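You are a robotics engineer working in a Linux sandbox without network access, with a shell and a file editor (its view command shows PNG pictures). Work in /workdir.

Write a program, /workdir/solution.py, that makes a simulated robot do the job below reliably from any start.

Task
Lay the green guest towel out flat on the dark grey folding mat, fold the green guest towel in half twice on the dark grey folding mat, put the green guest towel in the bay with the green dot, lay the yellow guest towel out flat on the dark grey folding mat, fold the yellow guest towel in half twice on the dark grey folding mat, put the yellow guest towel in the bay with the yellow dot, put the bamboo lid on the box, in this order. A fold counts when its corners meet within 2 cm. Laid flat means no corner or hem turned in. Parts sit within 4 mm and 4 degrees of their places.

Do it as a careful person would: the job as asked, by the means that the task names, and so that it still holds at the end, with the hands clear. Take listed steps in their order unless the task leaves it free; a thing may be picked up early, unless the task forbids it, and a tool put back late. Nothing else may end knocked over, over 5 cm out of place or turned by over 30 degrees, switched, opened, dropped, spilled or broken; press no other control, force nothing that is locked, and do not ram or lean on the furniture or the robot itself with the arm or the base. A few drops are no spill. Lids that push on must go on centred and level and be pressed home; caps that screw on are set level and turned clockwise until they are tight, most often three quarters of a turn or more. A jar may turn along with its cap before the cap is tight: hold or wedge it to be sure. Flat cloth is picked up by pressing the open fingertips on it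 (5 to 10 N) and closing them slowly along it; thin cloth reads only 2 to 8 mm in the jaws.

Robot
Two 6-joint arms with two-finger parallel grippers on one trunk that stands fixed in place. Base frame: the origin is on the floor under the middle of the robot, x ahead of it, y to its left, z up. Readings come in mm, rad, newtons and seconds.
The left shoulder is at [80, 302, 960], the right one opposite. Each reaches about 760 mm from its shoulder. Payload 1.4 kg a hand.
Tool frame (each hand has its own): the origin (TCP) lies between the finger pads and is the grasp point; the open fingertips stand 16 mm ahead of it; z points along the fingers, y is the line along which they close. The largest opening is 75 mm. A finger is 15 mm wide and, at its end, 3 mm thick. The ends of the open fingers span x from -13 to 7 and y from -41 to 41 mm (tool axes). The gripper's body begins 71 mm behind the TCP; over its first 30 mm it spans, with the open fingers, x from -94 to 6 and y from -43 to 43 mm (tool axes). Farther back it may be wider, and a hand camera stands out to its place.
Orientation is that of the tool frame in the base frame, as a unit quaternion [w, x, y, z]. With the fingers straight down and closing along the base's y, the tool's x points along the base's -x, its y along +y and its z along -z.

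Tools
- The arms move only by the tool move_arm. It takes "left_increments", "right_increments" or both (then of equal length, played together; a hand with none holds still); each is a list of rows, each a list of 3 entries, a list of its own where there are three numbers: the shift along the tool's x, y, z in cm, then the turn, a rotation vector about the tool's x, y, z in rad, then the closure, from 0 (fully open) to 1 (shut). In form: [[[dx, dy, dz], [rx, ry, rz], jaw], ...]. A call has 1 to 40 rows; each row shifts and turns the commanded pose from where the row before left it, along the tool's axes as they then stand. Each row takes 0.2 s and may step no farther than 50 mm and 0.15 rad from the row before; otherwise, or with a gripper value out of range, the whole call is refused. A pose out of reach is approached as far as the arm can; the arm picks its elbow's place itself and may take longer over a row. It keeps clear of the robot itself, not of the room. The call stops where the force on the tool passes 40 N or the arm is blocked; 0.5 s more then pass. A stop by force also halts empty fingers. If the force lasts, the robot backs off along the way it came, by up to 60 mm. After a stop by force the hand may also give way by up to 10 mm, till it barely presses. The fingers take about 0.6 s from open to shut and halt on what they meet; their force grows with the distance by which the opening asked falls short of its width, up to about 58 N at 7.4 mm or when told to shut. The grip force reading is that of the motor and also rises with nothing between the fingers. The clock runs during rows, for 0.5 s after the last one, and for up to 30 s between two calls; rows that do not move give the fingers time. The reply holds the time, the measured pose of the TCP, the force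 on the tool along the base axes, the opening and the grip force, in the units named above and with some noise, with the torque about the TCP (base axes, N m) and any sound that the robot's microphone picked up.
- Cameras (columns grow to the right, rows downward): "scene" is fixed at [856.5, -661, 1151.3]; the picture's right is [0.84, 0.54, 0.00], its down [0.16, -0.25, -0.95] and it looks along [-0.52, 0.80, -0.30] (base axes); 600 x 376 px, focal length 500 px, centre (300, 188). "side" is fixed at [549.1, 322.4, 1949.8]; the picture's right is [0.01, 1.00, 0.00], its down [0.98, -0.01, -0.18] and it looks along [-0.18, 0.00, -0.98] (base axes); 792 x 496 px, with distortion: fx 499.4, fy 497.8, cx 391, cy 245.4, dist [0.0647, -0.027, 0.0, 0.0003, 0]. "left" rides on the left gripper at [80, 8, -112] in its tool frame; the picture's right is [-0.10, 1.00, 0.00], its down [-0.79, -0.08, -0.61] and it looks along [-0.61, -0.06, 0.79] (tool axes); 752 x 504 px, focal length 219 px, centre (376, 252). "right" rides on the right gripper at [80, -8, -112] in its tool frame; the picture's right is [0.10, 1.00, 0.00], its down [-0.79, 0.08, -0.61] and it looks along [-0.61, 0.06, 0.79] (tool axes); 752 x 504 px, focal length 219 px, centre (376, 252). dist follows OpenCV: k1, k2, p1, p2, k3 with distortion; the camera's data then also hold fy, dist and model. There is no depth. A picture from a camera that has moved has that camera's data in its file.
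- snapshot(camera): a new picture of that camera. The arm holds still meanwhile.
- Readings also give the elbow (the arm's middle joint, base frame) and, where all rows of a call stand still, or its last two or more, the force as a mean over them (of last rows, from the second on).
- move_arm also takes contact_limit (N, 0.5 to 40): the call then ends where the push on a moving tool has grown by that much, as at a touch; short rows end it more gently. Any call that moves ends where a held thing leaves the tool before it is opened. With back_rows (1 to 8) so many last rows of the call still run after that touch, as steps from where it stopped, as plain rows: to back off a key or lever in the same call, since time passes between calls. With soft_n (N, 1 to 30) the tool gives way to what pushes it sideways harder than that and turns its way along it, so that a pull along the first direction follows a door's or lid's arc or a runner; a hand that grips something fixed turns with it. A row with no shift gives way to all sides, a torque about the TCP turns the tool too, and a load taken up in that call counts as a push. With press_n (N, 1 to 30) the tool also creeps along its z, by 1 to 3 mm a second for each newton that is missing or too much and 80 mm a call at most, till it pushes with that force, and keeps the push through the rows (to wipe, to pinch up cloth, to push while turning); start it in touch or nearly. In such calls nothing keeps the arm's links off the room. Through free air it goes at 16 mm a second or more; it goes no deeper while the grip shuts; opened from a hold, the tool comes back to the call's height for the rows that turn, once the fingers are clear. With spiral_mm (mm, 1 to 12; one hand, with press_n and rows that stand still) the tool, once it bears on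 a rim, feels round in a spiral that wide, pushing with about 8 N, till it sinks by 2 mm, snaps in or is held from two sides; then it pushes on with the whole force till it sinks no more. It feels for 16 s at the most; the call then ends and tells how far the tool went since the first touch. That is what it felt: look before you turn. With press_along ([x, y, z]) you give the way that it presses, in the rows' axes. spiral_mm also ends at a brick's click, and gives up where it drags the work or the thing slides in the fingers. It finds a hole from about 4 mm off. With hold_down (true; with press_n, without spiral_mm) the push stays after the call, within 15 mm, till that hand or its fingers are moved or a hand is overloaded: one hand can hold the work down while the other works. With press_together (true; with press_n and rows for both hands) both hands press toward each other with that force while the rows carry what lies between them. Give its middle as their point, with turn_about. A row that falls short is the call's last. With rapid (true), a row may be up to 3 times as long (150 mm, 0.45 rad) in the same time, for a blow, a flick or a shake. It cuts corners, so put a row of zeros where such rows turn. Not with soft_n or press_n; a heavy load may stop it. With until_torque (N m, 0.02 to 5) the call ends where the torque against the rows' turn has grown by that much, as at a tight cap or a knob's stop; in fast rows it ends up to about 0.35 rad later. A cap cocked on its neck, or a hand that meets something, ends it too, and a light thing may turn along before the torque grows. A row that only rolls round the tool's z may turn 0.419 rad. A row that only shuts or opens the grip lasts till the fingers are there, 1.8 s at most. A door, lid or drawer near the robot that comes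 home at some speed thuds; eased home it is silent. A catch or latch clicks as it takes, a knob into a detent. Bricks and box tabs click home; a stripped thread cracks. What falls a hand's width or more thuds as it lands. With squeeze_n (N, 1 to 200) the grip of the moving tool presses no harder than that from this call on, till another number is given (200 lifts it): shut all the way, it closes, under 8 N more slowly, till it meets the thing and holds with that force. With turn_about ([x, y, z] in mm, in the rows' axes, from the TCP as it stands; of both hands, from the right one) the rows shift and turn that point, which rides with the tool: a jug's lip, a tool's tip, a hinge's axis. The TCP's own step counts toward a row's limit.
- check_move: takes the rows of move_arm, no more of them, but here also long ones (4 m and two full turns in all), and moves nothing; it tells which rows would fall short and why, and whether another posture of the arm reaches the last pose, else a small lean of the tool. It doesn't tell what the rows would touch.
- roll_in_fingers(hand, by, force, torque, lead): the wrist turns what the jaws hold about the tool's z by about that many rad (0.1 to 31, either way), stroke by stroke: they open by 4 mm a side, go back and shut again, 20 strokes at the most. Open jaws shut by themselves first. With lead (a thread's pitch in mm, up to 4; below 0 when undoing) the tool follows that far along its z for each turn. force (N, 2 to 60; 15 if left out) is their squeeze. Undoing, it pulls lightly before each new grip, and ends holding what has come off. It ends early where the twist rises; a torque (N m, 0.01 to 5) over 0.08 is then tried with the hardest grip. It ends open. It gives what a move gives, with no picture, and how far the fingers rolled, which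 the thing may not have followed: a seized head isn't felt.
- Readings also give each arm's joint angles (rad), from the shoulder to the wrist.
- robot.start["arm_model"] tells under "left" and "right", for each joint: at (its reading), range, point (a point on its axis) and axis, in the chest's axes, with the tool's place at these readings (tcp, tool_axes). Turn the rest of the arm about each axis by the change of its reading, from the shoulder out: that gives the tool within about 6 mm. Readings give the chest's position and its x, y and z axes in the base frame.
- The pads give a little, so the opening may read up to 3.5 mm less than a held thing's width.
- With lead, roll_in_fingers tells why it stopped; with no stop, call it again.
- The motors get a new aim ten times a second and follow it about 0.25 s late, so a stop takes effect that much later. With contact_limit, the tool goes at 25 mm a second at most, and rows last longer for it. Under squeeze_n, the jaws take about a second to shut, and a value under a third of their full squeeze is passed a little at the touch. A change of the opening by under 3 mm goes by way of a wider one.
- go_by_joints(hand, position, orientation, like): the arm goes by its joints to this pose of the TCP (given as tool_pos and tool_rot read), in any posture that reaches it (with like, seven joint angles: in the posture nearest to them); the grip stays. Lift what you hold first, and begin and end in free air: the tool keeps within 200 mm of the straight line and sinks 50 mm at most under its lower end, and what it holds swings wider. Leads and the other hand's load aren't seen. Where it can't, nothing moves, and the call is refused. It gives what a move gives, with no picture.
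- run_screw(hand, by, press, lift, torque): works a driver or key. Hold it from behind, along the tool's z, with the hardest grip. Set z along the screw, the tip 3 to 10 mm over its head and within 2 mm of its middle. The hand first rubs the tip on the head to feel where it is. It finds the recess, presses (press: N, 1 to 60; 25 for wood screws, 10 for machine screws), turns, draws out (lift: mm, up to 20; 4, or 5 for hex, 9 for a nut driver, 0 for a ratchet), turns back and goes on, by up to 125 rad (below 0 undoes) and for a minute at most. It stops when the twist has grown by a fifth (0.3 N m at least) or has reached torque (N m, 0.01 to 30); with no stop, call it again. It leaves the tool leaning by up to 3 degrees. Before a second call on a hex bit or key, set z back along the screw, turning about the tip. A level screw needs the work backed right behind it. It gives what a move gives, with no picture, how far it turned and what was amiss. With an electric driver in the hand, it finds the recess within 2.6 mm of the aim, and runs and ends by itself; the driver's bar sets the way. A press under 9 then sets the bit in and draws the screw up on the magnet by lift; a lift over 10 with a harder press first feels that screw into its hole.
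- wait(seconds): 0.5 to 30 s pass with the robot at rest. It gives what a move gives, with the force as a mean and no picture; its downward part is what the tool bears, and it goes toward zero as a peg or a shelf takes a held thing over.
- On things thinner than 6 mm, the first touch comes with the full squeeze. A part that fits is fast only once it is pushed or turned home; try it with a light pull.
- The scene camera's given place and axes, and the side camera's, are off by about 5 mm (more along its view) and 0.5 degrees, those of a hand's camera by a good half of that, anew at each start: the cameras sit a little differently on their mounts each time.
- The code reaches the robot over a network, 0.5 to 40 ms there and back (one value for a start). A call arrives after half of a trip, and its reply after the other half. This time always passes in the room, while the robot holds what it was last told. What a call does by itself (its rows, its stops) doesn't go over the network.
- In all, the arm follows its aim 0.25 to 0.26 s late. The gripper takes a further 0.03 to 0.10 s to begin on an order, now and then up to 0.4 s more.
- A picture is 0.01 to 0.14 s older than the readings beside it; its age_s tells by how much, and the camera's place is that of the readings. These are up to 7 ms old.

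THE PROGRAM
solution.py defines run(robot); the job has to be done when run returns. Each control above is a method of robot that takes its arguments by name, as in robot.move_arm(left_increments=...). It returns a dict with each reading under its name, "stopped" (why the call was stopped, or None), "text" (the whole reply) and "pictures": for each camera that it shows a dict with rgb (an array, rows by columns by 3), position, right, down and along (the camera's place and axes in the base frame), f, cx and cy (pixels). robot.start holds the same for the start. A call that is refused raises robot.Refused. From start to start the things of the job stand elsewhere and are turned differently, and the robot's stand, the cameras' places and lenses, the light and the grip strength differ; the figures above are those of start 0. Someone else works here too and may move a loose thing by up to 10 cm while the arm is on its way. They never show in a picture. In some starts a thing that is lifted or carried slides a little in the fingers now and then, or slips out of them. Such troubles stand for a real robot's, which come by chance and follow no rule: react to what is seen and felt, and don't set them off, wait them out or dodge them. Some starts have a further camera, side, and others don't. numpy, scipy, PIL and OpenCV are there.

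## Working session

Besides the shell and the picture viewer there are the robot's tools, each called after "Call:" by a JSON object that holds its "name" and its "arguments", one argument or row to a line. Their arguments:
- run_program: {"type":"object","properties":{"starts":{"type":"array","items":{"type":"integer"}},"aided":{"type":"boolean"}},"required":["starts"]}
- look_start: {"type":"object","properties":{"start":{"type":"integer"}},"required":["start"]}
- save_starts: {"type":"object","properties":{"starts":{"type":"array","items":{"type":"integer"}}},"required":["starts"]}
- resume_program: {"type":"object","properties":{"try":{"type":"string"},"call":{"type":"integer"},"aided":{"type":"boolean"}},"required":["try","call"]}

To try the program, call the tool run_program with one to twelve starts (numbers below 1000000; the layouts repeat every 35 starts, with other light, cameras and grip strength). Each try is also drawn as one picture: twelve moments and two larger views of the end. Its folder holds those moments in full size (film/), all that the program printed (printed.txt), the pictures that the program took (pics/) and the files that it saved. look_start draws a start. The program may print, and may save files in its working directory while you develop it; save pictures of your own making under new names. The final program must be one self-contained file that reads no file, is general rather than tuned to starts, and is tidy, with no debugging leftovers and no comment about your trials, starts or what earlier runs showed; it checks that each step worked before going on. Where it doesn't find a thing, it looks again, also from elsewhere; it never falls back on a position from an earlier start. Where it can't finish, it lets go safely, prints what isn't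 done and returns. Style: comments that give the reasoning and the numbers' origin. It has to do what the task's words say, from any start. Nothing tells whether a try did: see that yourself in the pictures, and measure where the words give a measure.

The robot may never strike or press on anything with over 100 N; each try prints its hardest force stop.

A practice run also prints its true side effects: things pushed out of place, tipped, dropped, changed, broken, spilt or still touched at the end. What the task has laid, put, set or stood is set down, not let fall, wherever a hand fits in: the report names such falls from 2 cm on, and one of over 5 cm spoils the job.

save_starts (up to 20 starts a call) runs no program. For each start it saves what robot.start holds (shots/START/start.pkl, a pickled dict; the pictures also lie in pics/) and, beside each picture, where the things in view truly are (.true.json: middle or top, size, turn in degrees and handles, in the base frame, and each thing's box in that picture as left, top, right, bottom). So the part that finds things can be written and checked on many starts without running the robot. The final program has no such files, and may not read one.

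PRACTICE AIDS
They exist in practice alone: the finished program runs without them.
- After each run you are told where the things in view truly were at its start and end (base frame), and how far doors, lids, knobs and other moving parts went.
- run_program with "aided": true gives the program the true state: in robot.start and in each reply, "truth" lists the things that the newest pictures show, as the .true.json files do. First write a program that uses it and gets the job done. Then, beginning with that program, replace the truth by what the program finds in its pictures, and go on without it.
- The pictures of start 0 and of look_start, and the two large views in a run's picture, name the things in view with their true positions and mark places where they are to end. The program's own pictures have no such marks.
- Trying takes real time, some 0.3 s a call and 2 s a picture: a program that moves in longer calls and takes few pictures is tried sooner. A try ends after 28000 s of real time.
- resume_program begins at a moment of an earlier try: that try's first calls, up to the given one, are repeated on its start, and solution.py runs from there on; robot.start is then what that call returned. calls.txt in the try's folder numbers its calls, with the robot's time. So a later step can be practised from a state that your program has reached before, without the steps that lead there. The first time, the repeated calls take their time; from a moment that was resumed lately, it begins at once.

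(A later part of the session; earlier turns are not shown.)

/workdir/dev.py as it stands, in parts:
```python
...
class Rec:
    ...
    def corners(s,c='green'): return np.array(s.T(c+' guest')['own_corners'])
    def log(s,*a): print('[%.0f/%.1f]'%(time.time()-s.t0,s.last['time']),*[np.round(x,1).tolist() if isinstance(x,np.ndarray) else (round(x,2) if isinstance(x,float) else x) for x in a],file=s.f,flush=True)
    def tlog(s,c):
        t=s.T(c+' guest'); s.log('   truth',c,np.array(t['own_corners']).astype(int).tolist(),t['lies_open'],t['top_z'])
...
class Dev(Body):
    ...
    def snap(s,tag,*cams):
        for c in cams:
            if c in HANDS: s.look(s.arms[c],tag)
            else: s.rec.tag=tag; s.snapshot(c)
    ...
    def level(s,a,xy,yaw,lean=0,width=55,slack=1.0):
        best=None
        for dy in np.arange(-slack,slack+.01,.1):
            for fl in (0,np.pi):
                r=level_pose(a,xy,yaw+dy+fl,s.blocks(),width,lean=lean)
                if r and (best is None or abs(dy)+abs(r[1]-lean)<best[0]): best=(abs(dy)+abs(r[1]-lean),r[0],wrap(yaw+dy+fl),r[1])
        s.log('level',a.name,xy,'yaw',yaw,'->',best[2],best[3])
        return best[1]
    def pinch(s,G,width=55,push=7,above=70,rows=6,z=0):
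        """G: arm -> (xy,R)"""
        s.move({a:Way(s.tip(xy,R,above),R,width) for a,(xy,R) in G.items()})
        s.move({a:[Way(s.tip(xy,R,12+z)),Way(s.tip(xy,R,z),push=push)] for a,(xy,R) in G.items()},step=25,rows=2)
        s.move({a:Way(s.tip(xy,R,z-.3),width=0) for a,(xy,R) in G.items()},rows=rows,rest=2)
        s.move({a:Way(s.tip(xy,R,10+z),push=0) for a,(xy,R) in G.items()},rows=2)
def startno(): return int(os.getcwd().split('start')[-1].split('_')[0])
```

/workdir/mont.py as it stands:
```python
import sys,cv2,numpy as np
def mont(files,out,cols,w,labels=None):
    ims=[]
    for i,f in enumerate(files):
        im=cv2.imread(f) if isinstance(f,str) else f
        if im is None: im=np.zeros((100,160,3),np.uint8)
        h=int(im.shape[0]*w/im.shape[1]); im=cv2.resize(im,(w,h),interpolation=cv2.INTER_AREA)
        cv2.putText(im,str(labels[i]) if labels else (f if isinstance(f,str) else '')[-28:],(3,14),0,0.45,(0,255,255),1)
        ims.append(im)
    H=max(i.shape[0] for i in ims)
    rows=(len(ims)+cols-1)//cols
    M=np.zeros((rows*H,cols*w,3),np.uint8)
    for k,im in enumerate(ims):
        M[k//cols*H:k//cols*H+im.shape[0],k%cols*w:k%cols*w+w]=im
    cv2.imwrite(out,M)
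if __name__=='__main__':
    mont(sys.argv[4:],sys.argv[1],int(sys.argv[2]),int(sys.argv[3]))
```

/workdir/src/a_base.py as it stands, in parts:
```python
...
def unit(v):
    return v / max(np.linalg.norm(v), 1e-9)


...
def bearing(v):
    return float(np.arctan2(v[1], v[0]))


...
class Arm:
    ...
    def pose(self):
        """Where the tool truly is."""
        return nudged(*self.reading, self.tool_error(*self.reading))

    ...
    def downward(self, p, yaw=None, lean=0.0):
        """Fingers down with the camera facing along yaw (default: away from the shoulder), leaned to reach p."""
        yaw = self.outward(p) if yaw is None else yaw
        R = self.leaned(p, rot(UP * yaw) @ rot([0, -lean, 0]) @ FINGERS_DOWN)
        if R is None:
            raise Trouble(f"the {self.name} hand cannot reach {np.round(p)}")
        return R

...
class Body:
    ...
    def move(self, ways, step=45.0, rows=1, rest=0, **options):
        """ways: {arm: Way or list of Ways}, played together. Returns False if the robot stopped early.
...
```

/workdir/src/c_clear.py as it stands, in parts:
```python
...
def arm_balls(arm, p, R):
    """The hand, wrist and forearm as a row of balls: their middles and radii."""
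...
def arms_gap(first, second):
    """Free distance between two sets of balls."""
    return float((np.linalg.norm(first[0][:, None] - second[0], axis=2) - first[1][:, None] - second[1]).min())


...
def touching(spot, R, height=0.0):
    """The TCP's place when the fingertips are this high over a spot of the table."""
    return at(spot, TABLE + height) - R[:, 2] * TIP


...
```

```bash
cd /workdir; cat dev.py solution.py show.py vis.py
```

```text
import time, pickle, glob, os
def load():
    src=''.join(open(f).read() for f in sorted(glob.glob('/workdir/src/*.py')))
    return src
exec(compile(load(),'src','exec'),globals())
class Rec:
    """wraps the robot: logs calls, saves pictures with the truth"""
    def __init__(s,robot):
        s._r=robot; s.start=robot.start; s.Refused=robot.Refused; s.f=open('log.txt','w'); s.t0=time.time(); s.last=robot.start; s.truth={}; s.n=0; s.tag=''; s.shots=[]; s.quiet=False
        s._t(robot.start)
    def _t(s,r):
        for t in r.get('truth') or []: s.truth[t['name']]=t
    def T(s,name): return [t for n,t in s.truth.items() if name in n][0]
    def corners(s,c='green'): return np.array(s.T(c+' guest')['own_corners'])
    def log(s,*a): print('[%.0f/%.1f]'%(time.time()-s.t0,s.last['time']),*[np.round(x,1).tolist() if isinstance(x,np.ndarray) else (round(x,2) if isinstance(x,float) else x) for x in a],file=s.f,flush=True)
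    def tlog(s,c):
        t=s.T(c+' guest'); s.log('   truth',c,np.array(t['own_corners']).astype(int).tolist(),t['lies_open'],t['top_z'])
    def __getattr__(s,name):
        def f(**k):
            r=getattr(s._r,name)(**k); s._t(r); s.calls=getattr(s,'__dict__').get('calls',0)+1
            if name=='snapshot':
                c=k['camera']; P=r['pictures'][c]; s.n+=1; fn=f's{s.n:03d}_{s.tag}_{c}.png'
                cv2.imwrite(fn,np.asarray(P['rgb'])[...,::-1])
                s.shots.append(dict(file=fn,cam=c,call=s.calls,pic={a:b for a,b in P.items() if a!='rgb'},truth=list(s.truth.values()),r={a:b for a,b in s.last.items() if a not in('pictures','truth','text','arm_model')}))
                pickle.dump(s.shots,open('shots.pkl','wb'))
            elif 'time' in r:
                s.last=r
                odd=[l[:150] for l in r['text'].split('\n') if any(w in l for w in('short','sound','heard','stopped'))]
                if odd or not s.quiet:
                    s.log('#%d'%s.calls,*[x for h in HANDS if h+'_increments' in k for x in(h[0].upper(),len(k[h+'_increments']),np.array(r[h+'_tool_pos']).round().astype(int),'F',np.array(r.get(h+'_mean force',r[h+'_wrist_force'])),'w',r[h+'_grip_width'],r[h+'_grip_force'])],*odd)
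            return r
        return f
class Dev(Body):
    def __init__(s,robot,cal=None):
        s.rec=Rec(robot); super().__init__(s.rec); s.log=s.rec.log
        m=s.rec.T('mat'); s.mat=vec(*m['top']),rot(UP*np.radians(m['yaw']+90))
        if cal:
            for a,(e,i) in zip(s.arms.values(),pickle.load(open(glob.glob('/workdir/runs/'+cal+'/cal.pkl')[0],'rb'))): a.errors,a.information=e,i; a.resync()
        for a in s.arms.values():
            if a.width<20: a.jaw=1.
    def M(s,x,y,z=0): return s.mat[0]+s.mat[1]@vec(x,y,z)
    def look(s,arm,tag=''):
        s.rec.tag=tag; v=hand_view(arm,s.snapshot(arm.name),s.mat); s.rec.shots[-1]['fit']=(v.p,v.R,v.fits)
        pickle.dump([(a.errors,a.information) for a in s.arms.values()],open('cal.pkl','wb')); return v
    def snap(s,tag,*cams):
        for c in cams:
            if c in HANDS: s.look(s.arms[c],tag)
            else: s.rec.tag=tag; s.snapshot(c)
    def home(s,*arms):
        s.move({a:Way(p:=vec(300,a.side*260,960),a.downward(p,-a.side*.4),OPEN) for a in arms or s.arms.values()})
    def calibrate(s):
        q=s.rec.quiet; s.rec.quiet=True
        for x,y,z,yaw,lean in [(-90,200,220,-.4,0),(-60,130,130,-1.3,0.1),(40,160,140,.3,.45),(30,120,190,-.7,.5)]:
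            W={}
            for a in s.arms.values():
                p=s.M(x,0,z); p[1]=a.side*y+s.mat[0][1]*.6
                W[a]=Way(p,a.downward(p,a.side*yaw,lean),OPEN)
            s.move(W,rest=1)
            for a in s.arms.values():
                before=a.pose[0]; v=s.look(a,'cal'); s.log('cal',a.name,v.fits,a.pose[0]-before,a.pose[0]-a.reading[0])
        s.rec.quiet=q
    def tip(s,xy,R,z=0): return touching(xy,R,z)
    def blocks(s):
        b=s.rec.T('towel box'); l=s.rec.T('lid')
        return [Block(b['centre'],np.radians(b['yaw']+90),(173,88),795),Block(l['centre'],np.radians(l['yaw']+90),(173,88),758)]
    def level(s,a,xy,yaw,lean=0,width=55,slack=1.0):
        best=None
        for dy in np.arange(-slack,slack+.01,.1):
            for fl in (0,np.pi):
                r=level_pose(a,xy,yaw+dy+fl,s.blocks(),width,lean=lean)
                if r and (best is None or abs(dy)+abs(r[1]-lean)<best[0]): best=(abs(dy)+abs(r[1]-lean),r[0],wrap(yaw+dy+fl),r[1])
        s.log('level',a.name,xy,'yaw',yaw,'->',best[2],best[3])
        return best[1]
    def pinch(s,G,width=55,push=7,above=70,rows=6,z=0):
        """G: arm -> (xy,R)"""
        s.move({a:Way(s.tip(xy,R,above),R,width) for a,(xy,R) in G.items()})
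        s.move({a:[Way(s.tip(xy,R,12+z)),Way(s.tip(xy,R,z),push=push)] for a,(xy,R) in G.items()},step=25,rows=2)
        s.move({a:Way(s.tip(xy,R,z-.3),width=0) for a,(xy,R) in G.items()},rows=rows,rest=2)
        s.move({a:Way(s.tip(xy,R,10+z),push=0) for a,(xy,R) in G.items()},rows=2)
def startno(): return int(os.getcwd().split('start')[-1].split('_')[0])
import sys,re; sys.path.insert(0,'/workdir')
from dev import *
def run(robot):
    d=Dev(robot); d.rec.quiet=True; d.calibrate(); d.home(); d.rec.quiet=False
    L,Rt=d.left,d.right
    C=d.rec.corners('green'); m=np.array(d.rec.T('green guest')['centre'])
    e=unit(at(C[3]-C[2],0)); n=vec(-e[1],e[0],0); n*=np.sign(n@(m-C[2]))
    pl=C[3]+unit(n-e)*35; pr=C[2]+unit(n+e)*35
    G={L:(pl,d.level(L,pl,bearing(e-n))),Rt:(pr,d.level(Rt,pr,bearing(-n-e)))}
    d.log('gap',arms_gap(*[arm_balls(a,touching(p,R),R) for a,(p,R) in G.items()]))
    d.pinch(G); d.snap('pinch','left','right'); d.rec.tlog('green')
    d.move({a:Way(a.goal[0]+UP*80) for a in G})
    def both(u,z,sep=165,yaw=.6):
        return {a:Way(p:=d.M(u,105+a.side*sep/2,z),a.downward(p,a.side*yaw)) for a in G}
    d.move(both(0,300),rest=2); d.rec.tlog('green')
    for sep in (175,190,205):
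        d.move(both(0,300,sep),rest=3); d.log('sep',sep,dist(L.pose[0],Rt.pose[0]))
    d.move(both(0,300,185),rest=1)
    d.snap('hang','left','side'); d.rec.tlog('green')
    way=1 if startno() in (2,4) else -1
    P=[both(u*way,z,185) for u,z in [(-150,290),(-125,240),(-60,130),(40,60),(105,30)]]
    d.move({a:[w[a] for w in P] for a in G},step=30,rest=1)
    d.snap('laid','left'); d.rec.tlog('green')
    d.move({a:Way(width=45) for a in G},rest=1)
    d.move({a:Way(a.goal[0]+UP*70) for a in G})
    d.home(); d.snap('flat','left','right','side'); d.rec.tlog('green')
import sys,glob,re
from mont import mont
n=sys.argv[1]
if n=='last': n=sorted(glob.glob('runs/*'))[-1][5:8]
fs=[f for run in sorted(glob.glob('runs/'+n+('' if 'start' in n else '*'))) for f in sorted(glob.glob(run+'/s[0-9]*.png')) if re.search(sys.argv[4] if len(sys.argv)>4 else '.',f.split('/')[-1]) and '_cal_' not in f]
mont(fs,'view/a.png',int(sys.argv[2]),int(sys.argv[3]),[f.split('start')[-1][:-4] for f in fs])
import numpy as np, cv2, pickle, glob, json
from scipy.spatial.transform import Rotation as Ro
class Cam:
    def __init__(s,P,rgb=None):
        s.p=np.array(P['position'],float); s.R=Ro.from_matrix(np.array([P['right'],P['down'],P['along']]).T).as_matrix()
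        s.f=np.array([P['f'],P.get('fy',P['f'])]); s.c=np.array([P['cx'],P['cy']])-0.5; s.dist=P.get('dist'); s.rgb=rgb if rgb is not None else P.get('rgb')
    def px(s,X):
        c=(np.asarray(X,float)-s.p)@s.R; z=np.maximum(c[...,2:],1e-3); u=c[...,:2]/z
        if s.dist is not None:
            k1,k2,p1,p2,k3=s.dist; x,y=u[...,0],u[...,1]; r=np.minimum(x*x+y*y,1.5); g=1+r*(k1+r*(k2+r*k3))
            u=np.stack([x*g+2*p1*x*y+p2*(r+2*x*x),y*g+p1*(r+2*y*y)+2*p2*x*y],-1)
        return u*s.f+s.c
    def top(s,x0,x1,y0,y1,z=740,res=1.0):
        X,Y=np.meshgrid(np.arange(x1,x0,-res),np.arange(y1,y0,-res),indexing='ij')
        u=s.px(np.stack([X,Y,np.full_like(X,z,dtype=float)],-1)).astype(np.float32)
        return cv2.remap(s.rgb,u[...,0],u[...,1],cv2.INTER_CUBIC)
def shots(run):
    run=glob.glob('runs/'+run)[0]
    S=pickle.load(open(run+'/shots.pkl','rb'))
    for s in S: s['C']=Cam(s['pic'],cv2.imread(run+'/'+s['file'])[...,::-1].copy())
    return S
def truth(s,name): return [t for t in s['truth'] if name in t['name']][0]
def start(s):
    d=pickle.load(open(f'shots/{s}/start.pkl','rb')); T={}
    for f in glob.glob(f'shots/{s}/pics/*.true.json'):
        for t in json.load(open(f))['things']: T[t['name']]=t
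    d['truth']=list(T.values()); return d
```

View /workdir/start0/pics/000_side.png

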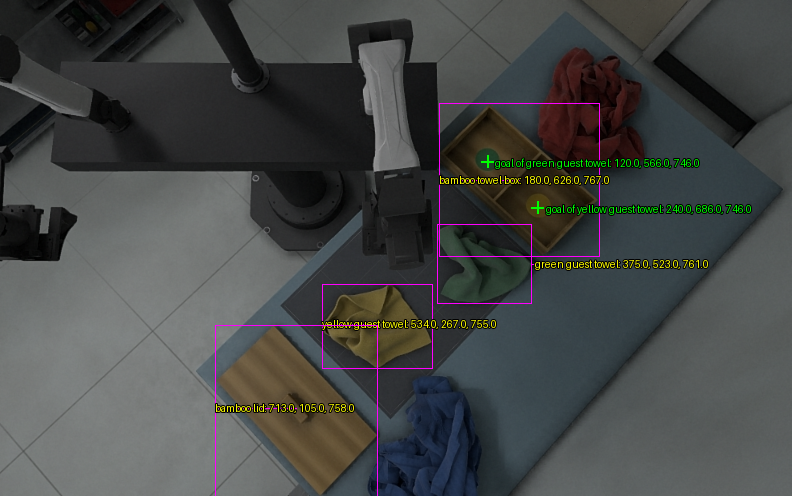

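```bash
cd /workdir; ls runs; ls runs/010_start2; cat runs/010_start2/log.txt | cut -c1-220; python show.py 010 4 420 'flat|laid'; cat mont.py
```

```text
004_start2
005_start2
006_start2
007_start1
007_start10
007_start2
007_start20
008_start2
009_start17
009_start2
009_start8
010_start17
010_start2
010_start24
010_start4
cal.pkl
calls.txt
film
film.png
log.txt
pics
printed.txt
s001_cal_left.png
s002_cal_right.png
s003_cal_left.png
s004_cal_right.png
s005_cal_left.png
s006_cal_right.png
s007_cal_left.png
s008_cal_right.png
s009_pinch_left.png
s010_pinch_right.png
s011_hang_left.png
s012_hang_side.png
s013_laid_left.png
s014_flat_left.png
s015_flat_right.png
s016_flat_side.png
shots.pkl
solution.py
[4/1.4] cal left 154 [-1.6, 3.3, 6.8] [-1.6, 3.3, 6.8]
[6/1.4] cal right 167 [1.1, 0.8, 1.3] [1.1, 0.8, 1.3]
[10/4.1] cal left 128 [2.8, 3.4, -0.8] [3.2, 9.6, 4.1]
[12/4.1] cal right 95 [1.7, -2.4, -1.0] [2.7, -1.9, -0.4]
[18/7.8] cal left 109 [-2.6, -4.0, -2.8] [0.5, 4.0, -1.7]
[20/7.8] cal right 84 [-0.8, 0.4, 0.0] [1.3, -1.2, -1.6]
[24/10.3] cal left 136 [1.3, 1.5, -0.9] [0.9, 5.4, -4.3]
[25/10.3] cal right 190 [0.5, -0.7, -0.0] [2.1, -1.5, -1.7]
[28/12.2] level left [546.5, 218.8, 777.0] yaw 0.3 -> 0.3 0.1
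[28/12.2] level right [459.8, 55.5, 747.0] yaw -1.27 -> -1.27 -0.0
[28/12.2] gap 14.09
[32/16.0] #14 L 13 [543, 214, 829] F [-2.4, -0.1, 0.0] w 54.9 0.0 R 13 [458, 57, 828] F [0.5, 0.1, -0.6] w 54.9 0.1
[37/17.6] #15 L 5 [540, 215, 758] F [-6.2, 1.5, 7.2] w 54.9 0.0 R 5 [458, 54, 760] F [-5.6, -4.3, 7.3] w 54.9 0.0
[83/25.5] #16 L 8 [543, 209, 758] F [0.6, -0.5, 7.2] w 8.4 10.6 R 8 [465, 60, 760] F [0.2, -0.3, 6.9] w 3.7 55.3
[91/26.4] #17 L 2 [540, 210, 765] F [5.5, -1.0, -2.1] w 8.1 8.7 R 2 [464, 61, 766] F [4.5, 3.4, -1.3] w 3.7 55.3
[95/26.4]    truth green [[463, 207, 743], [392, 158, 743], [472, 30, 765], [584, 233, 758]] 0.35 794.0
[104/27.6] #20 L 2 [541, 212, 847] F [-5.4, -1.1, -1.1] w 8.1 9.6 R 2 [461, 62, 853] F [-3.8, -3.4, -1.0] w 3.7 55.4
[119/29.8] #21 L 8 [413, 192, 1039] F [-0.5, 0.4, -1.5] w 7.8 7.6 R 8 [414, 29, 1041] F [1.2, 1.1, 0.6] w 3.4 55.2
[119/29.8]    truth green [[417, 221, 852], [429, 45, 836], [433, 10, 1041], [448, 231, 1031]] 0.24 1041.0
[126/31.1] #22 L 4 [413, 196, 1039] F [1.0, -1.0, 0.3] w 7.8 6.6 R 4 [414, 24, 1042] F [1.5, 1.5, 0.8] w 3.7 55.0
[126/31.1] sep 175 175.13
[137/32.5] #23 L 4 [412, 200, 1038] F [0.5, -1.3, 0.2] w 7.8 7.8 R 4 [415, 20, 1043] F [2.8, 2.7, 1.6] w 3.7 55.3
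[137/32.5] sep 190 183.55
[146/33.8] #24 L 4 [412, 203, 1039] F [0.9, -2.1, 0.4] w 7.8 8.2 R 4 [416, 18, 1044] F [2.9, 3.4, 1.2] w 3.7 55.2
[146/33.8] sep 205 188.44
[151/34.7] #25 L 2 [412, 199, 1039] F [0.6, -0.9, 0.4] w 7.8 7.4 R 2 [415, 21, 1048] F [-1.1, -0.3, -0.8] w 3.7 55.0
[155/34.7]    truth green [[412, 223, 851], [424, 27, 841], [435, 1, 1048], [449, 235, 1029]] 0.23 1048.0
[183/39.9] #28 L 22 [517, 198, 772] F [-2.3, -0.6, 0.3] w 7.8 7.8 R 22 [517, 24, 780] F [-1.7, 0.3, 0.3] w 3.4 55.2
[185/39.9]    truth green [[346, 263, 743], [305, 12, 743], [538, 5, 780], [551, 235, 762]] 0.82 780.0
[191/41.3] #30 L 2 [518, 198, 772] F [-1.3, 0.2, -0.4] w 45.0 0.0 R 2 [518, 24, 780] F [-0.3, -0.3, 0.7] w 45.3 0.0
[194/42.3] #31 L 2 [517, 200, 837] F [-1.3, 0.0, -0.7] w 45.0 0.0 R 2 [518, 22, 844] F [-3.3, -1.9, -1.3] w 45.3 0.1
[198/44.6] #32 L 9 [300, 261, 959] F [3.6, -2.0, 1.6] w 74.7 0.0 R 9 [302, -258, 961] F [3.0, 1.7, 1.2] w 75.0 0.0
[202/44.6]    truth green [[346, 263, 743], [305, 12, 743], [541, -5, 745], [549, 246, 744]] 0.88 769.0
import sys,cv2,numpy as np
def mont(files,out,cols,w,labels=None):
    ims=[]
    for i,f in enumerate(files):
        im=cv2.imread(f) if isinstance(f,str) else f
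        if im is None: im=np.zeros((100,160,3),np.uint8)
        h=int(im.shape[0]*w/im.shape[1]); im=cv2.resize(im,(w,h),interpolation=cv2.INTER_AREA)
        cv2.putText(im,str(labels[i]) if labels else (f if isinstance(f,str) else '')[-28:],(3,14),0,0.45,(0,255,255),1)
        ims.append(im)
    H=max(i.shape[0] for i in ims)
    rows=(len(ims)+cols-1)//cols
    M=np.zeros((rows*H,cols*w,3),np.uint8)
    for k,im in enumerate(ims):
        M[k//cols*H:k//cols*H+im.shape[0],k%cols*w:k%cols*w+w]=im
    cv2.imwrite(out,M)
if __name__=='__main__':
    mont(sys.argv[4:],sys.argv[1],int(sys.argv[2]),int(sys.argv[3]))
```

View /workdir/view/a.png

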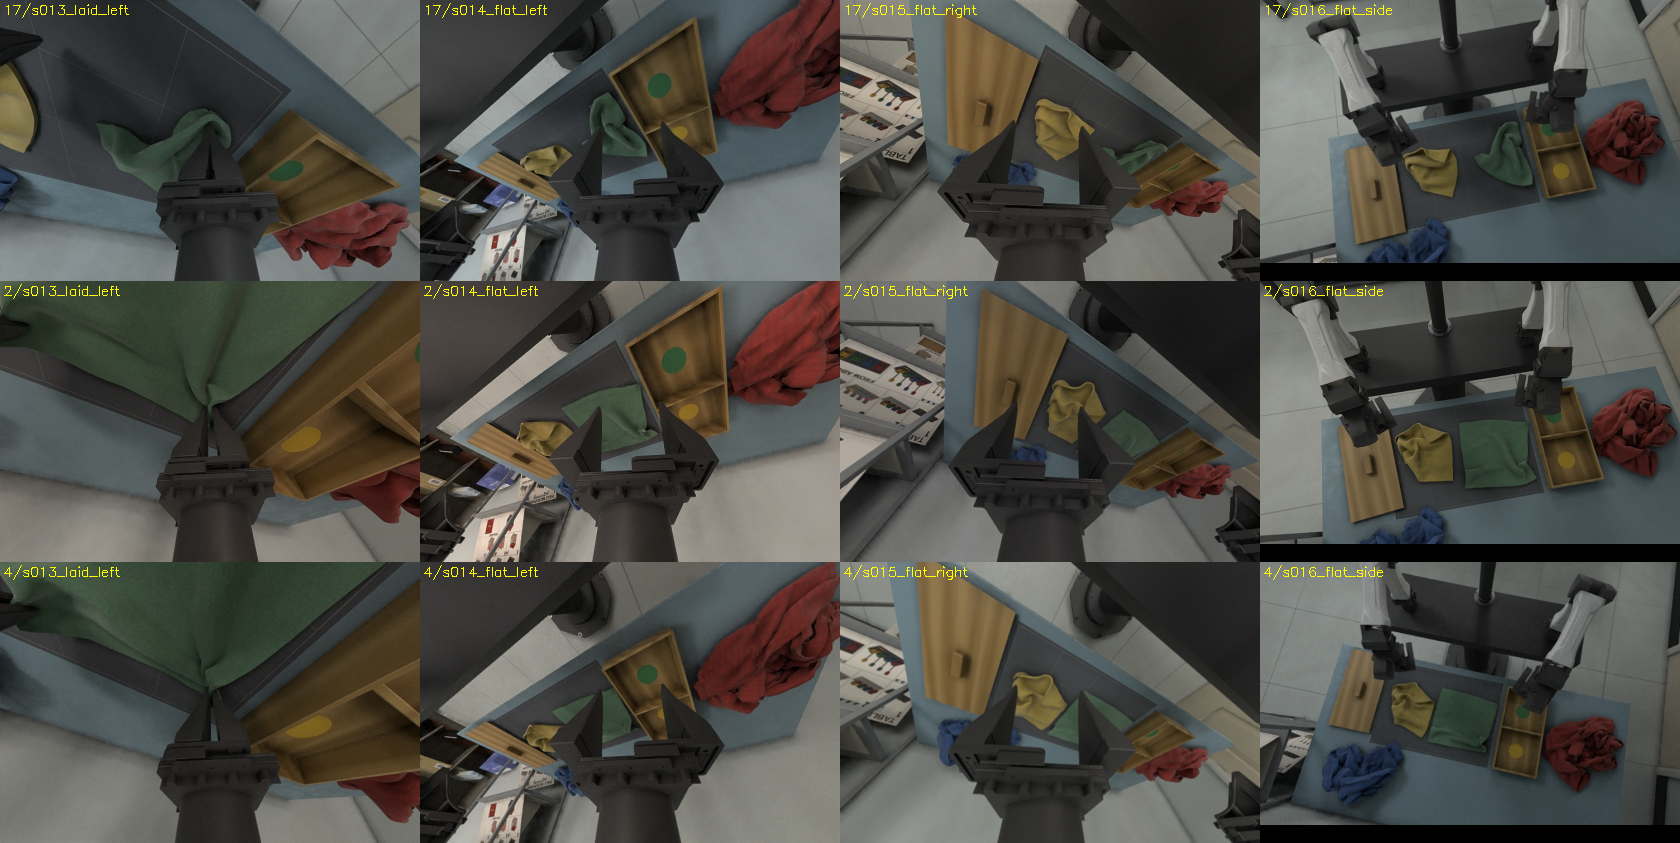

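```bash
cd /workdir; tail -4 runs/010_start2/calls.txt | cut -c1-150; tail -2 runs/010_start4/calls.txt | cut -c1-150; tail -1 runs/010_start4/log.txt
cat >> dev.py <<'EOF'
def survey(s,tag,c='green',arm=None,side=True):
    C=s.rec.corners(c); m=C.mean(0); a=arm or s.left
    W={b:Way(p:=vec(280,b.side*330,960),b.downward(p,0),OPEN) for b in s.arms.values()}
    p=at(m,1000)-vec(110,0,0); W[a]=Way(p,a.downward(p,0,.25),OPEN)
    q=s.rec.quiet; s.rec.quiet=True
    s.move(W,rest=1); s.snap(tag,a.name,*(['side'] if side else [])); s.rec.tlog(c); s.rec.quiet=q
Dev.survey=survey
EOF
cat > solution.py <<'EOF'
import sys,re; sys.path.insert(0,'/workdir')
from dev import *
def run(robot):
    d=Dev(robot,'010_start%d'%startno()); L,Rt=d.left,d.right
    d.snap('x','side')
    C=d.rec.corners('green'); m=C.mean(0)
    p=C[3]+unit(at(m-C[3],0))*22; R=d.level(L,p,0,width=0)
    d.move({L:Way(touching(p,R,50),R,0),Rt:Way(vec(280,-330,960))})
    d.move({L:[Way(touching(p,R,12)),Way(touching(p,R,0),push=3)]},step=25,rows=2)
    d.move({L:Way(touching(p+vec(55,0,0),R,0))},step=12)
    d.move({L:Way(touching(p+vec(55,0,0),R,50),push=0)})
    d.survey('drag')
    C=d.rec.corners('green'); m=C.mean(0)
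    a,b=(C[0]+C[3])/2,(C[1]+C[2])/2; e=unit(at(a-b,0)); n=vec(e[1],-e[0],0)
    pl,pr=a-e*22,b+e*22
    G={L:(pl,d.level(L,pl,bearing(-e),lean=.3,slack=0)),Rt:(pr,d.level(Rt,pr,bearing(e),lean=.3,slack=0))}
    d.log('gap',arms_gap(*[arm_balls(a,touching(p,R),R) for a,(p,R) in G.items()]))
    d.pinch(G); d.snap('pinch','left'); d.rec.tlog('green')
    def W(u,z): return {a:Way(touching(p+n*u,R,z)) for a,(p,R) in G.items()}
    d.move(W(0,125),step=25,rest=2); d.snap('hang','left','scene'); d.rec.tlog('green')
    P=[W(u,z) for u,z in [(20,85),(60,40),(100,12)]]
    d.move({a:[w[a] for w in P] for a in G},step=20,rest=1)
    d.snap('laid','left'); d.rec.tlog('green')
    d.move({a:Way(width=45) for a in G},rest=1)
    d.move({a:Way(a.goal[0]+UP*70) for a in G})
    d.survey('fold1')
EOF
```

```text
32 44.6 s move_arm
33 44.6 s snapshot
34 44.8 s snapshot
35 45.1 s snapshot
34 46.5 s snapshot
35 46.7 s snapshot
[199/46.3]    truth green [[376, 154, 743], [356, -101, 743], [596, -109, 745], [588, 142, 749]] 0.89 774.0
```

Call:
{"name": "resume_program", "arguments": {
  "try": "010_start2",
  "call": 32,
  "aided": true
}}

```text
start 2: the program ran to its end; ended at 79 s after 23 calls; force stops 0; side effects: none; picture: runs/011_start2/film.png
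truly, at the start (base frame, mm): green guest towel middle [463.0, 152.0, 756.0], its own corners [[463.0, 207.0, 743.0], [392.0, 158.0, 743.0], [470.0, 22.0, 747.0], [580.0, 229.0, 777.0]], 44% lying open; dark grey folding mat top [415.0, 5.0, 740.0], turned -90.0 degrees; bay with the green dot top [335.0, 365.0, 746.0], turned -90.0 degrees; yellow guest towel middle [385.0, -138.0, 754.0], its own corners [[426.0, -129.0, 743.0], [338.0, -201.0, 743.0], [366.0, -108.0, 772.0], [508.0, -44.0, 743.0]], 49% lying open; bay with the yellow dot top [505.0, 365.0, 746.0], turned -90.0 degrees; bamboo lid middle [404.0, -323.0, 758.0], turned -85.0 degrees; bamboo towel box middle [420.0, 365.0, 767.0], turned -90.0 degrees
truly, at the end (base frame, mm): green guest towel middle [509.0, 119.0, 747.0], its own corners [[468.0, 255.0, 743.0], [432.0, 0.0, 747.0], [438.0, 0.0, 743.0], [480.0, 252.0, 743.0]], 51% lying open; dark grey folding mat top [415.0, 5.0, 740.0], turned -90.0 degrees; bay with the green dot top [335.0, 365.0, 746.0], turned -90.0 degrees; yellow guest towel middle [385.0, -138.0, 754.0], its own corners [[426.0, -129.0, 743.0], [338.0, -201.0, 743.0], [366.0, -108.0, 772.0], [508.0, -44.0, 743.0]], 49% lying open; bay with the yellow dot top [505.0, 365.0, 746.0], turned -90.0 degrees; bamboo lid middle [404.0, -323.0, 758.0], turned -85.0 degrees; bamboo towel box middle [420.0, 365.0, 767.0], turned -90.0 degrees
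```

```bash
cd /workdir; cat runs/011_start2/log.txt | cut -c1-200; python show.py 011 4 450
```

```text
[2/44.6] level left [533.7, 230.2, 744.0] yaw 0 -> 0.0 -0.0
[4/46.7] #2 L 7 [532, 224, 807] F [-7.4, 1.2, -0.6] w 0.0 41.2 R 7 [275, -331, 962] F [0.3, 0.4, 0.6] w 75.0 0.1
[7/48.0] #3 L 4 [533, 224, 759] F [0.9, -0.8, 4.5] w 0.0 41.0
[11/49.6] #4 L 5 [575, 223, 761] F [3.3, -1.2, 5.5] w 0.0 41.0
[13/50.5] #5 L 2 [587, 223, 806] F [-2.6, -0.3, -1.7] w 0.0 41.1
[19/52.8]    truth green [[346, 271, 743], [305, 18, 743], [554, -11, 746], [596, 235, 744]] 0.98 751.0
[19/52.8] level left [467.4, 231.3, 743.5] yaw -1.74 -> -1.74 0.3
[19/52.8] level right [433.1, 25.2, 744.5] yaw 1.41 -> 1.41 0.3
[19/52.8] gap 57.97
[24/56.8] #9 L 13 [469, 231, 830] F [-1.4, 0.0, 0.1] w 55.2 0.0 R 13 [425, 24, 836] F [-0.7, -1.3, 0.0] w 55.2 0.0
[26/58.3] #10 L 5 [467, 231, 760] F [-0.5, 0.4, 9.1] w 55.2 0.1 R 5 [420, 22, 762] F [-0.6, -0.7, 7.6] w 55.2 0.1
[66/66.3] #11 L 8 [470, 230, 760] F [-0.3, -0.0, 7.8] w 7.8 9.2 R 8 [421, 24, 762] F [-0.4, -0.6, 7.3] w 8.1 9.7
[74/67.7] #12 L 2 [468, 230, 766] F [0.4, 0.1, -1.0] w 7.8 7.0 R 2 [424, 25, 770] F [0.9, 1.0, -0.7] w 4.3 54.6
[76/67.7]    truth green [[370, 267, 743], [336, 14, 743], [523, -18, 745], [571, 235, 744]] 0.81 765.0
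[85/69.9] #14 L 7 [467, 230, 881] F [-0.2, 0.4, -1.0] w 7.4 7.4 R 7 [424, 24, 886] F [-0.6, -0.3, -1.5] w 4.3 55.3
[89/69.9]    truth green [[462, 247, 762], [417, -2, 778], [424, 1, 761], [471, 250, 759]] 0.13 880.0
[101/72.9] #17 L 11 [568, 212, 775] F [5.5, -0.8, -0.9] w 7.4 6.7 R 11 [522, 12, 780] F [-0.9, -0.4, -0.6] w 4.3 54.8
[102/72.9]    truth green [[468, 255, 743], [436, 0, 748], [439, 0, 743], [481, 252, 743]] 0.46 775.0
[108/74.3] #19 L 2 [568, 213, 774] F [-1.5, -0.4, 0.0] w 44.6 0.0 R 2 [523, 11, 780] F [-1.0, 0.4, -0.7] w 44.3 0.1
[110/75.3] #20 L 2 [568, 212, 842] F [-5.1, 1.2, -0.7] w 44.6 0.0 R 2 [521, 10, 844] F [0.4, -0.3, -0.8] w 44.3 0.0
[117/78.6]    truth green [[468, 255, 743], [432, 0, 747], [438, 0, 743], [480, 252, 743]] 0.51 772.0
```

View /workdir/view/a.png

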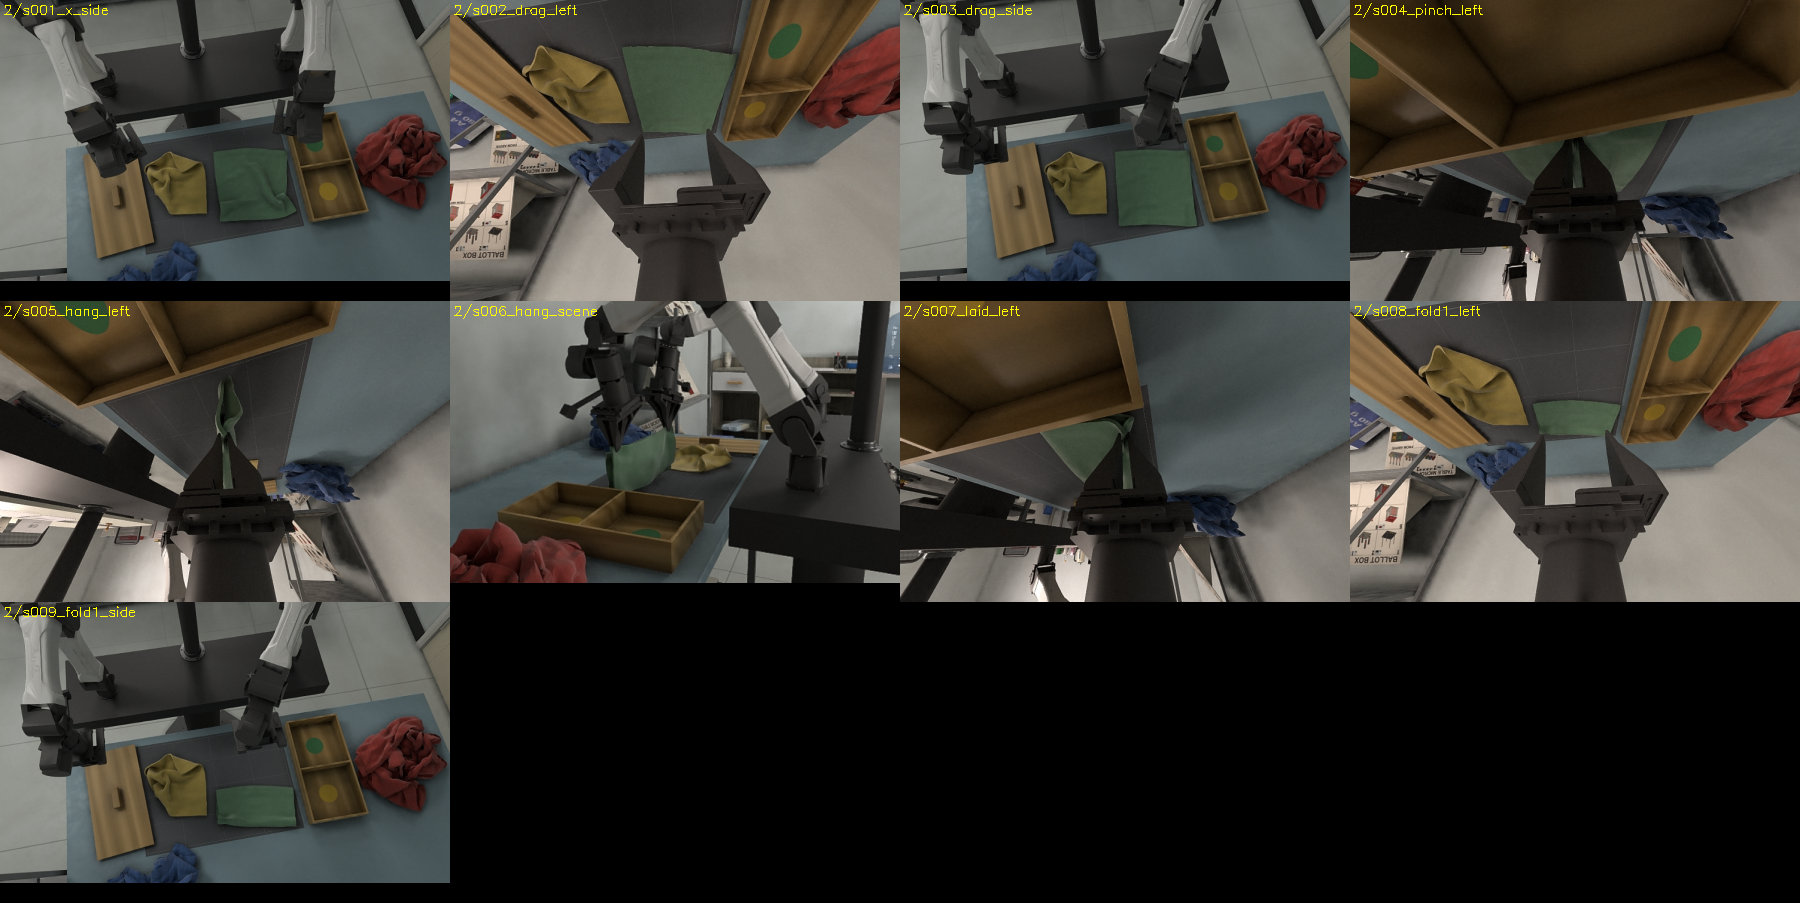

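```bash
cd /workdir; tail -4 runs/011_start2/calls.txt | cut -c1-150
cat > solution.py <<'EOF'
import sys,re; sys.path.insert(0,'/workdir')
from dev import *
def run(robot):
    d=Dev(robot,'011_start%d'%startno()); L,Rt=d.left,d.right
    C=d.rec.corners('green')
    a,b=(C[0]+C[3])/2,(C[1]+C[2])/2; e=unit(at(a-b,0)); n=vec(e[1],-e[0],0)
    p=(a+b)/2+n*58
    R=d.level(L,p,bearing(n),lean=.1,slack=0); G={L:(p,R)}
    d.pinch(G,width=65,push=8); d.snap('pinch','left'); d.rec.tlog('green')
    def W(u,z): return Way(touching(p+e*u,R,z))
    d.move({L:W(0,125)},step=25,rest=2); d.snap('hang','left','scene'); d.rec.tlog('green')
    d.move({L:[W(u,z) for u,z in [(-15,85),(-50,45),(-90,16)]]},step=20,rest=1)
    d.snap('laid','left'); d.rec.tlog('green')
    d.move({a:Way(width=45) for a in G},rest=1)
    d.move({a:Way(a.goal[0]+UP*70) for a in G})
    d.survey('fold2'); d.snap('fold2','scene')
EOF
```

```text
52 75.3 s move_arm
53 78.6 s move_arm
54 78.7 s snapshot
55 78.8 s snapshot
```

Call:
{"name": "resume_program", "arguments": {
  "try": "011_start2",
  "call": 53,
  "aided": true
}}

```text
start 2: the program ran to its end; ended at 96 s after 16 calls; force stops 0; side effects: none; picture: runs/012_start2/film.png
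truly, at the start (base frame, mm): green guest towel middle [463.0, 152.0, 756.0], its own corners [[463.0, 207.0, 743.0], [392.0, 158.0, 743.0], [470.0, 22.0, 747.0], [580.0, 229.0, 777.0]], 44% lying open; dark grey folding mat top [415.0, 5.0, 740.0], turned -90.0 degrees; bay with the green dot top [335.0, 365.0, 746.0], turned -90.0 degrees; yellow guest towel middle [385.0, -138.0, 754.0], its own corners [[426.0, -129.0, 743.0], [338.0, -201.0, 743.0], [366.0, -108.0, 772.0], [508.0, -44.0, 743.0]], 49% lying open; bay with the yellow dot top [505.0, 365.0, 746.0], turned -90.0 degrees; bamboo lid middle [404.0, -323.0, 758.0], turned -85.0 degrees; bamboo towel box middle [420.0, 365.0, 767.0], turned -90.0 degrees
truly, at the end (base frame, mm): green guest towel middle [501.0, 55.0, 756.0], its own corners [[448.0, 144.0, 743.0], [458.0, 97.0, 744.0], [475.0, 107.0, 749.0], [469.0, 109.0, 743.0]], 30% lying open; dark grey folding mat top [415.0, 5.0, 740.0], turned -90.0 degrees; bay with the green dot top [335.0, 365.0, 746.0], turned -90.0 degrees; yellow guest towel middle [385.0, -138.0, 754.0], its own corners [[426.0, -129.0, 743.0], [338.0, -201.0, 743.0], [366.0, -108.0, 772.0], [508.0, -44.0, 743.0]], 49% lying open; bay with the yellow dot top [505.0, 365.0, 746.0], turned -90.0 degrees; bamboo lid middle [404.0, -323.0, 758.0], turned -85.0 degrees; bamboo towel box middle [420.0, 365.0, 767.0], turned -90.0 degrees
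```

```bash
cd /workdir; cat runs/012_start2/log.txt | cut -c1-200; python show.py 012 4 450
```

```text
[0/78.6] level left [511.8, 117.9, 744.0] yaw -0.15 -> -0.15 0.1
[2/80.9] #1 L 6 [512, 114, 834] F [-1.2, 0.9, -0.4] w 64.5 0.1
[5/82.5] #2 L 5 [507, 113, 761] F [-4.4, 2.2, 9.2] w 64.5 0.1
[18/85.7] #3 L 8 [508, 115, 762] F [-1.8, 0.6, 8.5] w 9.0 33.6
[24/86.6] #4 L 2 [508, 116, 769] F [-1.8, 0.9, 1.3] w 8.7 32.2
[25/86.6]    truth green [[463, 235, 743], [437, 23, 746], [445, 23, 743], [475, 232, 743]] 0.41 781.0
[36/88.7] #6 L 7 [510, 115, 888] F [-4.8, 2.2, -1.0] w 8.7 31.7
[38/88.7]    truth green [[457, 156, 765], [457, 107, 760], [468, 111, 758], [478, 137, 753]] 0.12 899.0
[49/91.4] #9 L 10 [495, 24, 781] F [-2.1, 1.8, 0.9] w 8.7 32.0
[50/91.4]    truth green [[450, 141, 743], [458, 97, 744], [475, 107, 749], [469, 110, 743]] 0.27 792.0
[55/92.4] #11 L 2 [496, 21, 781] F [-1.6, 1.4, -0.2] w 44.6 0.0
[58/93.5] #12 L 2 [494, 22, 845] F [-5.2, 3.2, -1.7] w 44.6 0.0
[65/95.5]    truth green [[448, 144, 743], [458, 97, 744], [475, 107, 749], [469, 109, 743]] 0.3 792.0
```

View /workdir/view/a.png

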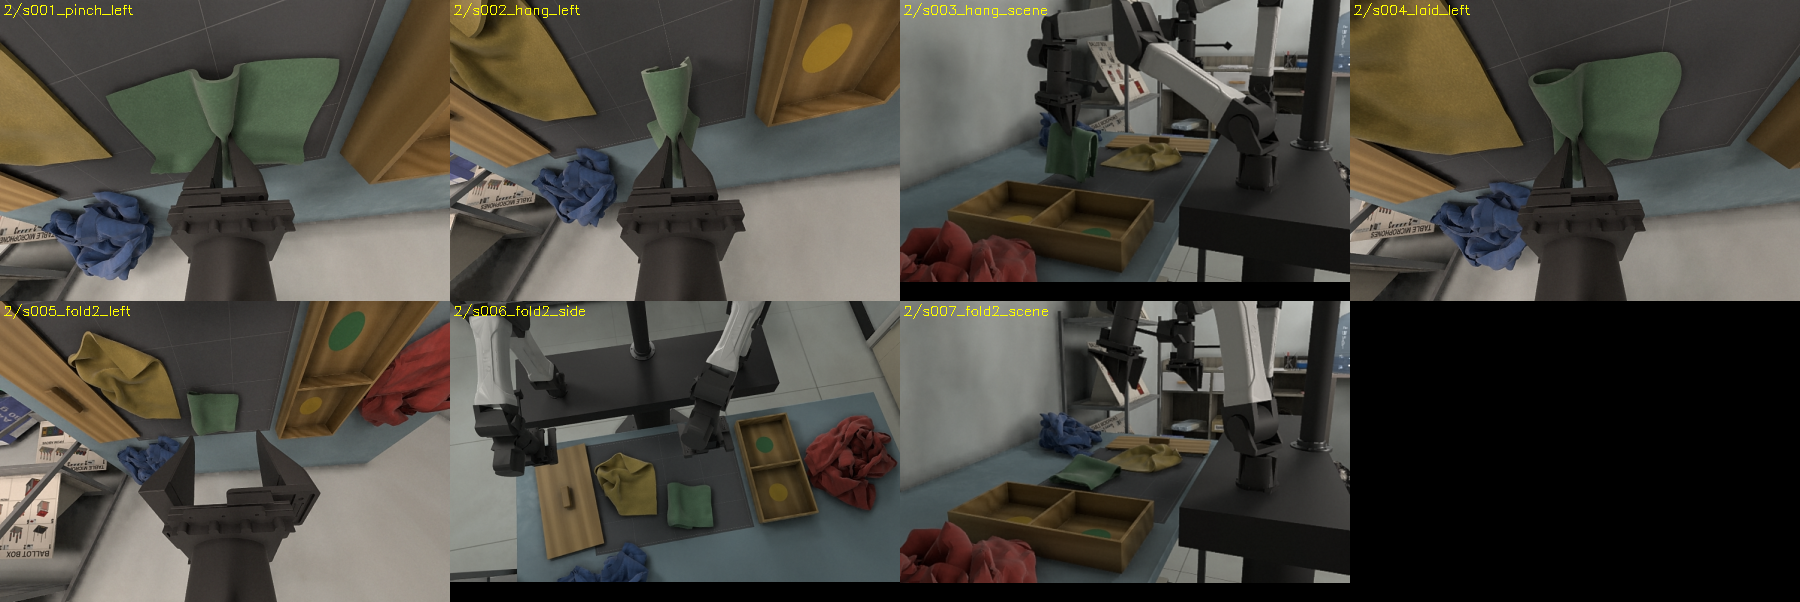

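```bash
cd /workdir; cat >> dev.py <<'EOF'
def spread(s,c='green'):
    C=s.rec.corners(c); return round(max(np.linalg.norm(a-b) for a in C for b in C))
Dev.spread=spread
def runno(): return int(os.getcwd().split('/')[-1][:3])
EOF
cat > solution.py <<'EOF'
import sys,re; sys.path.insert(0,'/workdir')
from dev import *
def run(robot):
    d=Dev(robot,'011_start%d'%startno()); L,Rt=d.left,d.right; d.rec.quiet=True
    C=d.rec.corners('green')
    a,b=(C[0]+C[3])/2,(C[1]+C[2])/2; e=unit(at(a-b,0)); n=vec(e[1],-e[0],0)
    p=(a+b)/2+n*{13:58,14:38}[runno()]
    R=d.level(L,p,bearing(n),lean=.0,slack=0); G={L:(p,R)}
    d.pinch(G,width=65,push=8); d.snap('pinch','left'); d.rec.tlog('green')
    def W(u,z,roll=0):
        Q=rot(n*roll)@R
        return Way(touching(p-n*40+e*u,Q,z),Q)
    d.move({L:Way(touching(p,R,130))},step=25)
    for k,path in enumerate([[(70,130),(40,95),(-20,45),(-60,20),(-90,16)],
                             [(70,130),(40,100,.3),(-10,55,.7),(-50,25,.9),(-80,18,.9)],
                             [(90,130),(60,105),(0,60),(-45,25,.5),(-80,18,.9)]]):
        d.move({L:W(*path[0])},step=25,rest=3); d.rec.tlog('green')
        d.move({L:[W(*w) for w in path[1:]]},step=20,rest=1)
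        d.snap('laid%d'%k,'left'); d.log('tip',L.pose[0]+L.pose[1][:,2]*TIP,d.spread()); d.rec.tlog('green')
    d.move({a:Way(width=35) for a in G},rest=1)
    d.move({L:Way(L.goal[0]-L.goal[1][:,2]*60+UP*10)})
    d.survey('fold2'); d.log(d.spread())
EOF
```

```text
(no output)
```

Call:
{"name": "resume_program", "arguments": {
  "try": "011_start2",
  "call": 53,
  "aided": true
}}

```text
start 2: the program ran to its end; ended at 110 s after 20 calls; force stops 0; side effects: none; picture: runs/013_start2/film.png
truly, at the start (base frame, mm): green guest towel middle [463.0, 152.0, 756.0], its own corners [[463.0, 207.0, 743.0], [392.0, 158.0, 743.0], [470.0, 22.0, 747.0], [580.0, 229.0, 777.0]], 44% lying open; dark grey folding mat top [415.0, 5.0, 740.0], turned -90.0 degrees; bay with the green dot top [335.0, 365.0, 746.0], turned -90.0 degrees; yellow guest towel middle [385.0, -138.0, 754.0], its own corners [[426.0, -129.0, 743.0], [338.0, -201.0, 743.0], [366.0, -108.0, 772.0], [508.0, -44.0, 743.0]], 49% lying open; bay with the yellow dot top [505.0, 365.0, 746.0], turned -90.0 degrees; bamboo lid middle [404.0, -323.0, 758.0], turned -85.0 degrees; bamboo towel box middle [420.0, 365.0, 767.0], turned -90.0 degrees
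truly, at the end (base frame, mm): green guest towel middle [470.0, 81.0, 753.0], its own corners [[408.0, 149.0, 743.0], [422.0, 144.0, 743.0], [434.0, 153.0, 747.0], [438.0, 161.0, 752.0]], 28% lying open; dark grey folding mat top [415.0, 5.0, 740.0], turned -90.0 degrees; bay with the green dot top [335.0, 365.0, 746.0], turned -90.0 degrees; yellow guest towel middle [385.0, -138.0, 754.0], its own corners [[426.0, -129.0, 743.0], [338.0, -201.0, 743.0], [366.0, -108.0, 772.0], [508.0, -44.0, 743.0]], 49% lying open; bay with the yellow dot top [505.0, 365.0, 746.0], turned -90.0 degrees; bamboo lid middle [404.0, -323.0, 758.0], turned -85.0 degrees; bamboo towel box middle [420.0, 365.0, 767.0], turned -90.0 degrees
```

Call:
{"name": "resume_program", "arguments": {
  "try": "011_start2",
  "call": 53,
  "aided": true
}}

```text
start 2: the program ran to its end; ended at 111 s after 20 calls; force stops 0; side effects: none; picture: runs/014_start2/film.png
truly, at the start (base frame, mm): green guest towel middle [463.0, 152.0, 756.0], its own corners [[463.0, 207.0, 743.0], [392.0, 158.0, 743.0], [470.0, 22.0, 747.0], [580.0, 229.0, 777.0]], 44% lying open; dark grey folding mat top [415.0, 5.0, 740.0], turned -90.0 degrees; bay with the green dot top [335.0, 365.0, 746.0], turned -90.0 degrees; yellow guest towel middle [385.0, -138.0, 754.0], its own corners [[426.0, -129.0, 743.0], [338.0, -201.0, 743.0], [366.0, -108.0, 772.0], [508.0, -44.0, 743.0]], 49% lying open; bay with the yellow dot top [505.0, 365.0, 746.0], turned -90.0 degrees; bamboo lid middle [404.0, -323.0, 758.0], turned -85.0 degrees; bamboo towel box middle [420.0, 365.0, 767.0], turned -90.0 degrees
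truly, at the end (base frame, mm): green guest towel middle [465.0, 81.0, 753.0], its own corners [[404.0, 148.0, 743.0], [413.0, 142.0, 744.0], [430.0, 151.0, 746.0], [434.0, 161.0, 750.0]], 28% lying open; dark grey folding mat top [415.0, 5.0, 740.0], turned -90.0 degrees; bay with the green dot top [335.0, 365.0, 746.0], turned -90.0 degrees; yellow guest towel middle [385.0, -138.0, 754.0], its own corners [[426.0, -129.0, 743.0], [338.0, -201.0, 743.0], [366.0, -108.0, 772.0], [508.0, -44.0, 743.0]], 49% lying open; bay with the yellow dot top [505.0, 365.0, 746.0], turned -90.0 degrees; bamboo lid middle [404.0, -323.0, 758.0], turned -85.0 degrees; bamboo towel box middle [420.0, 365.0, 767.0], turned -90.0 degrees
```

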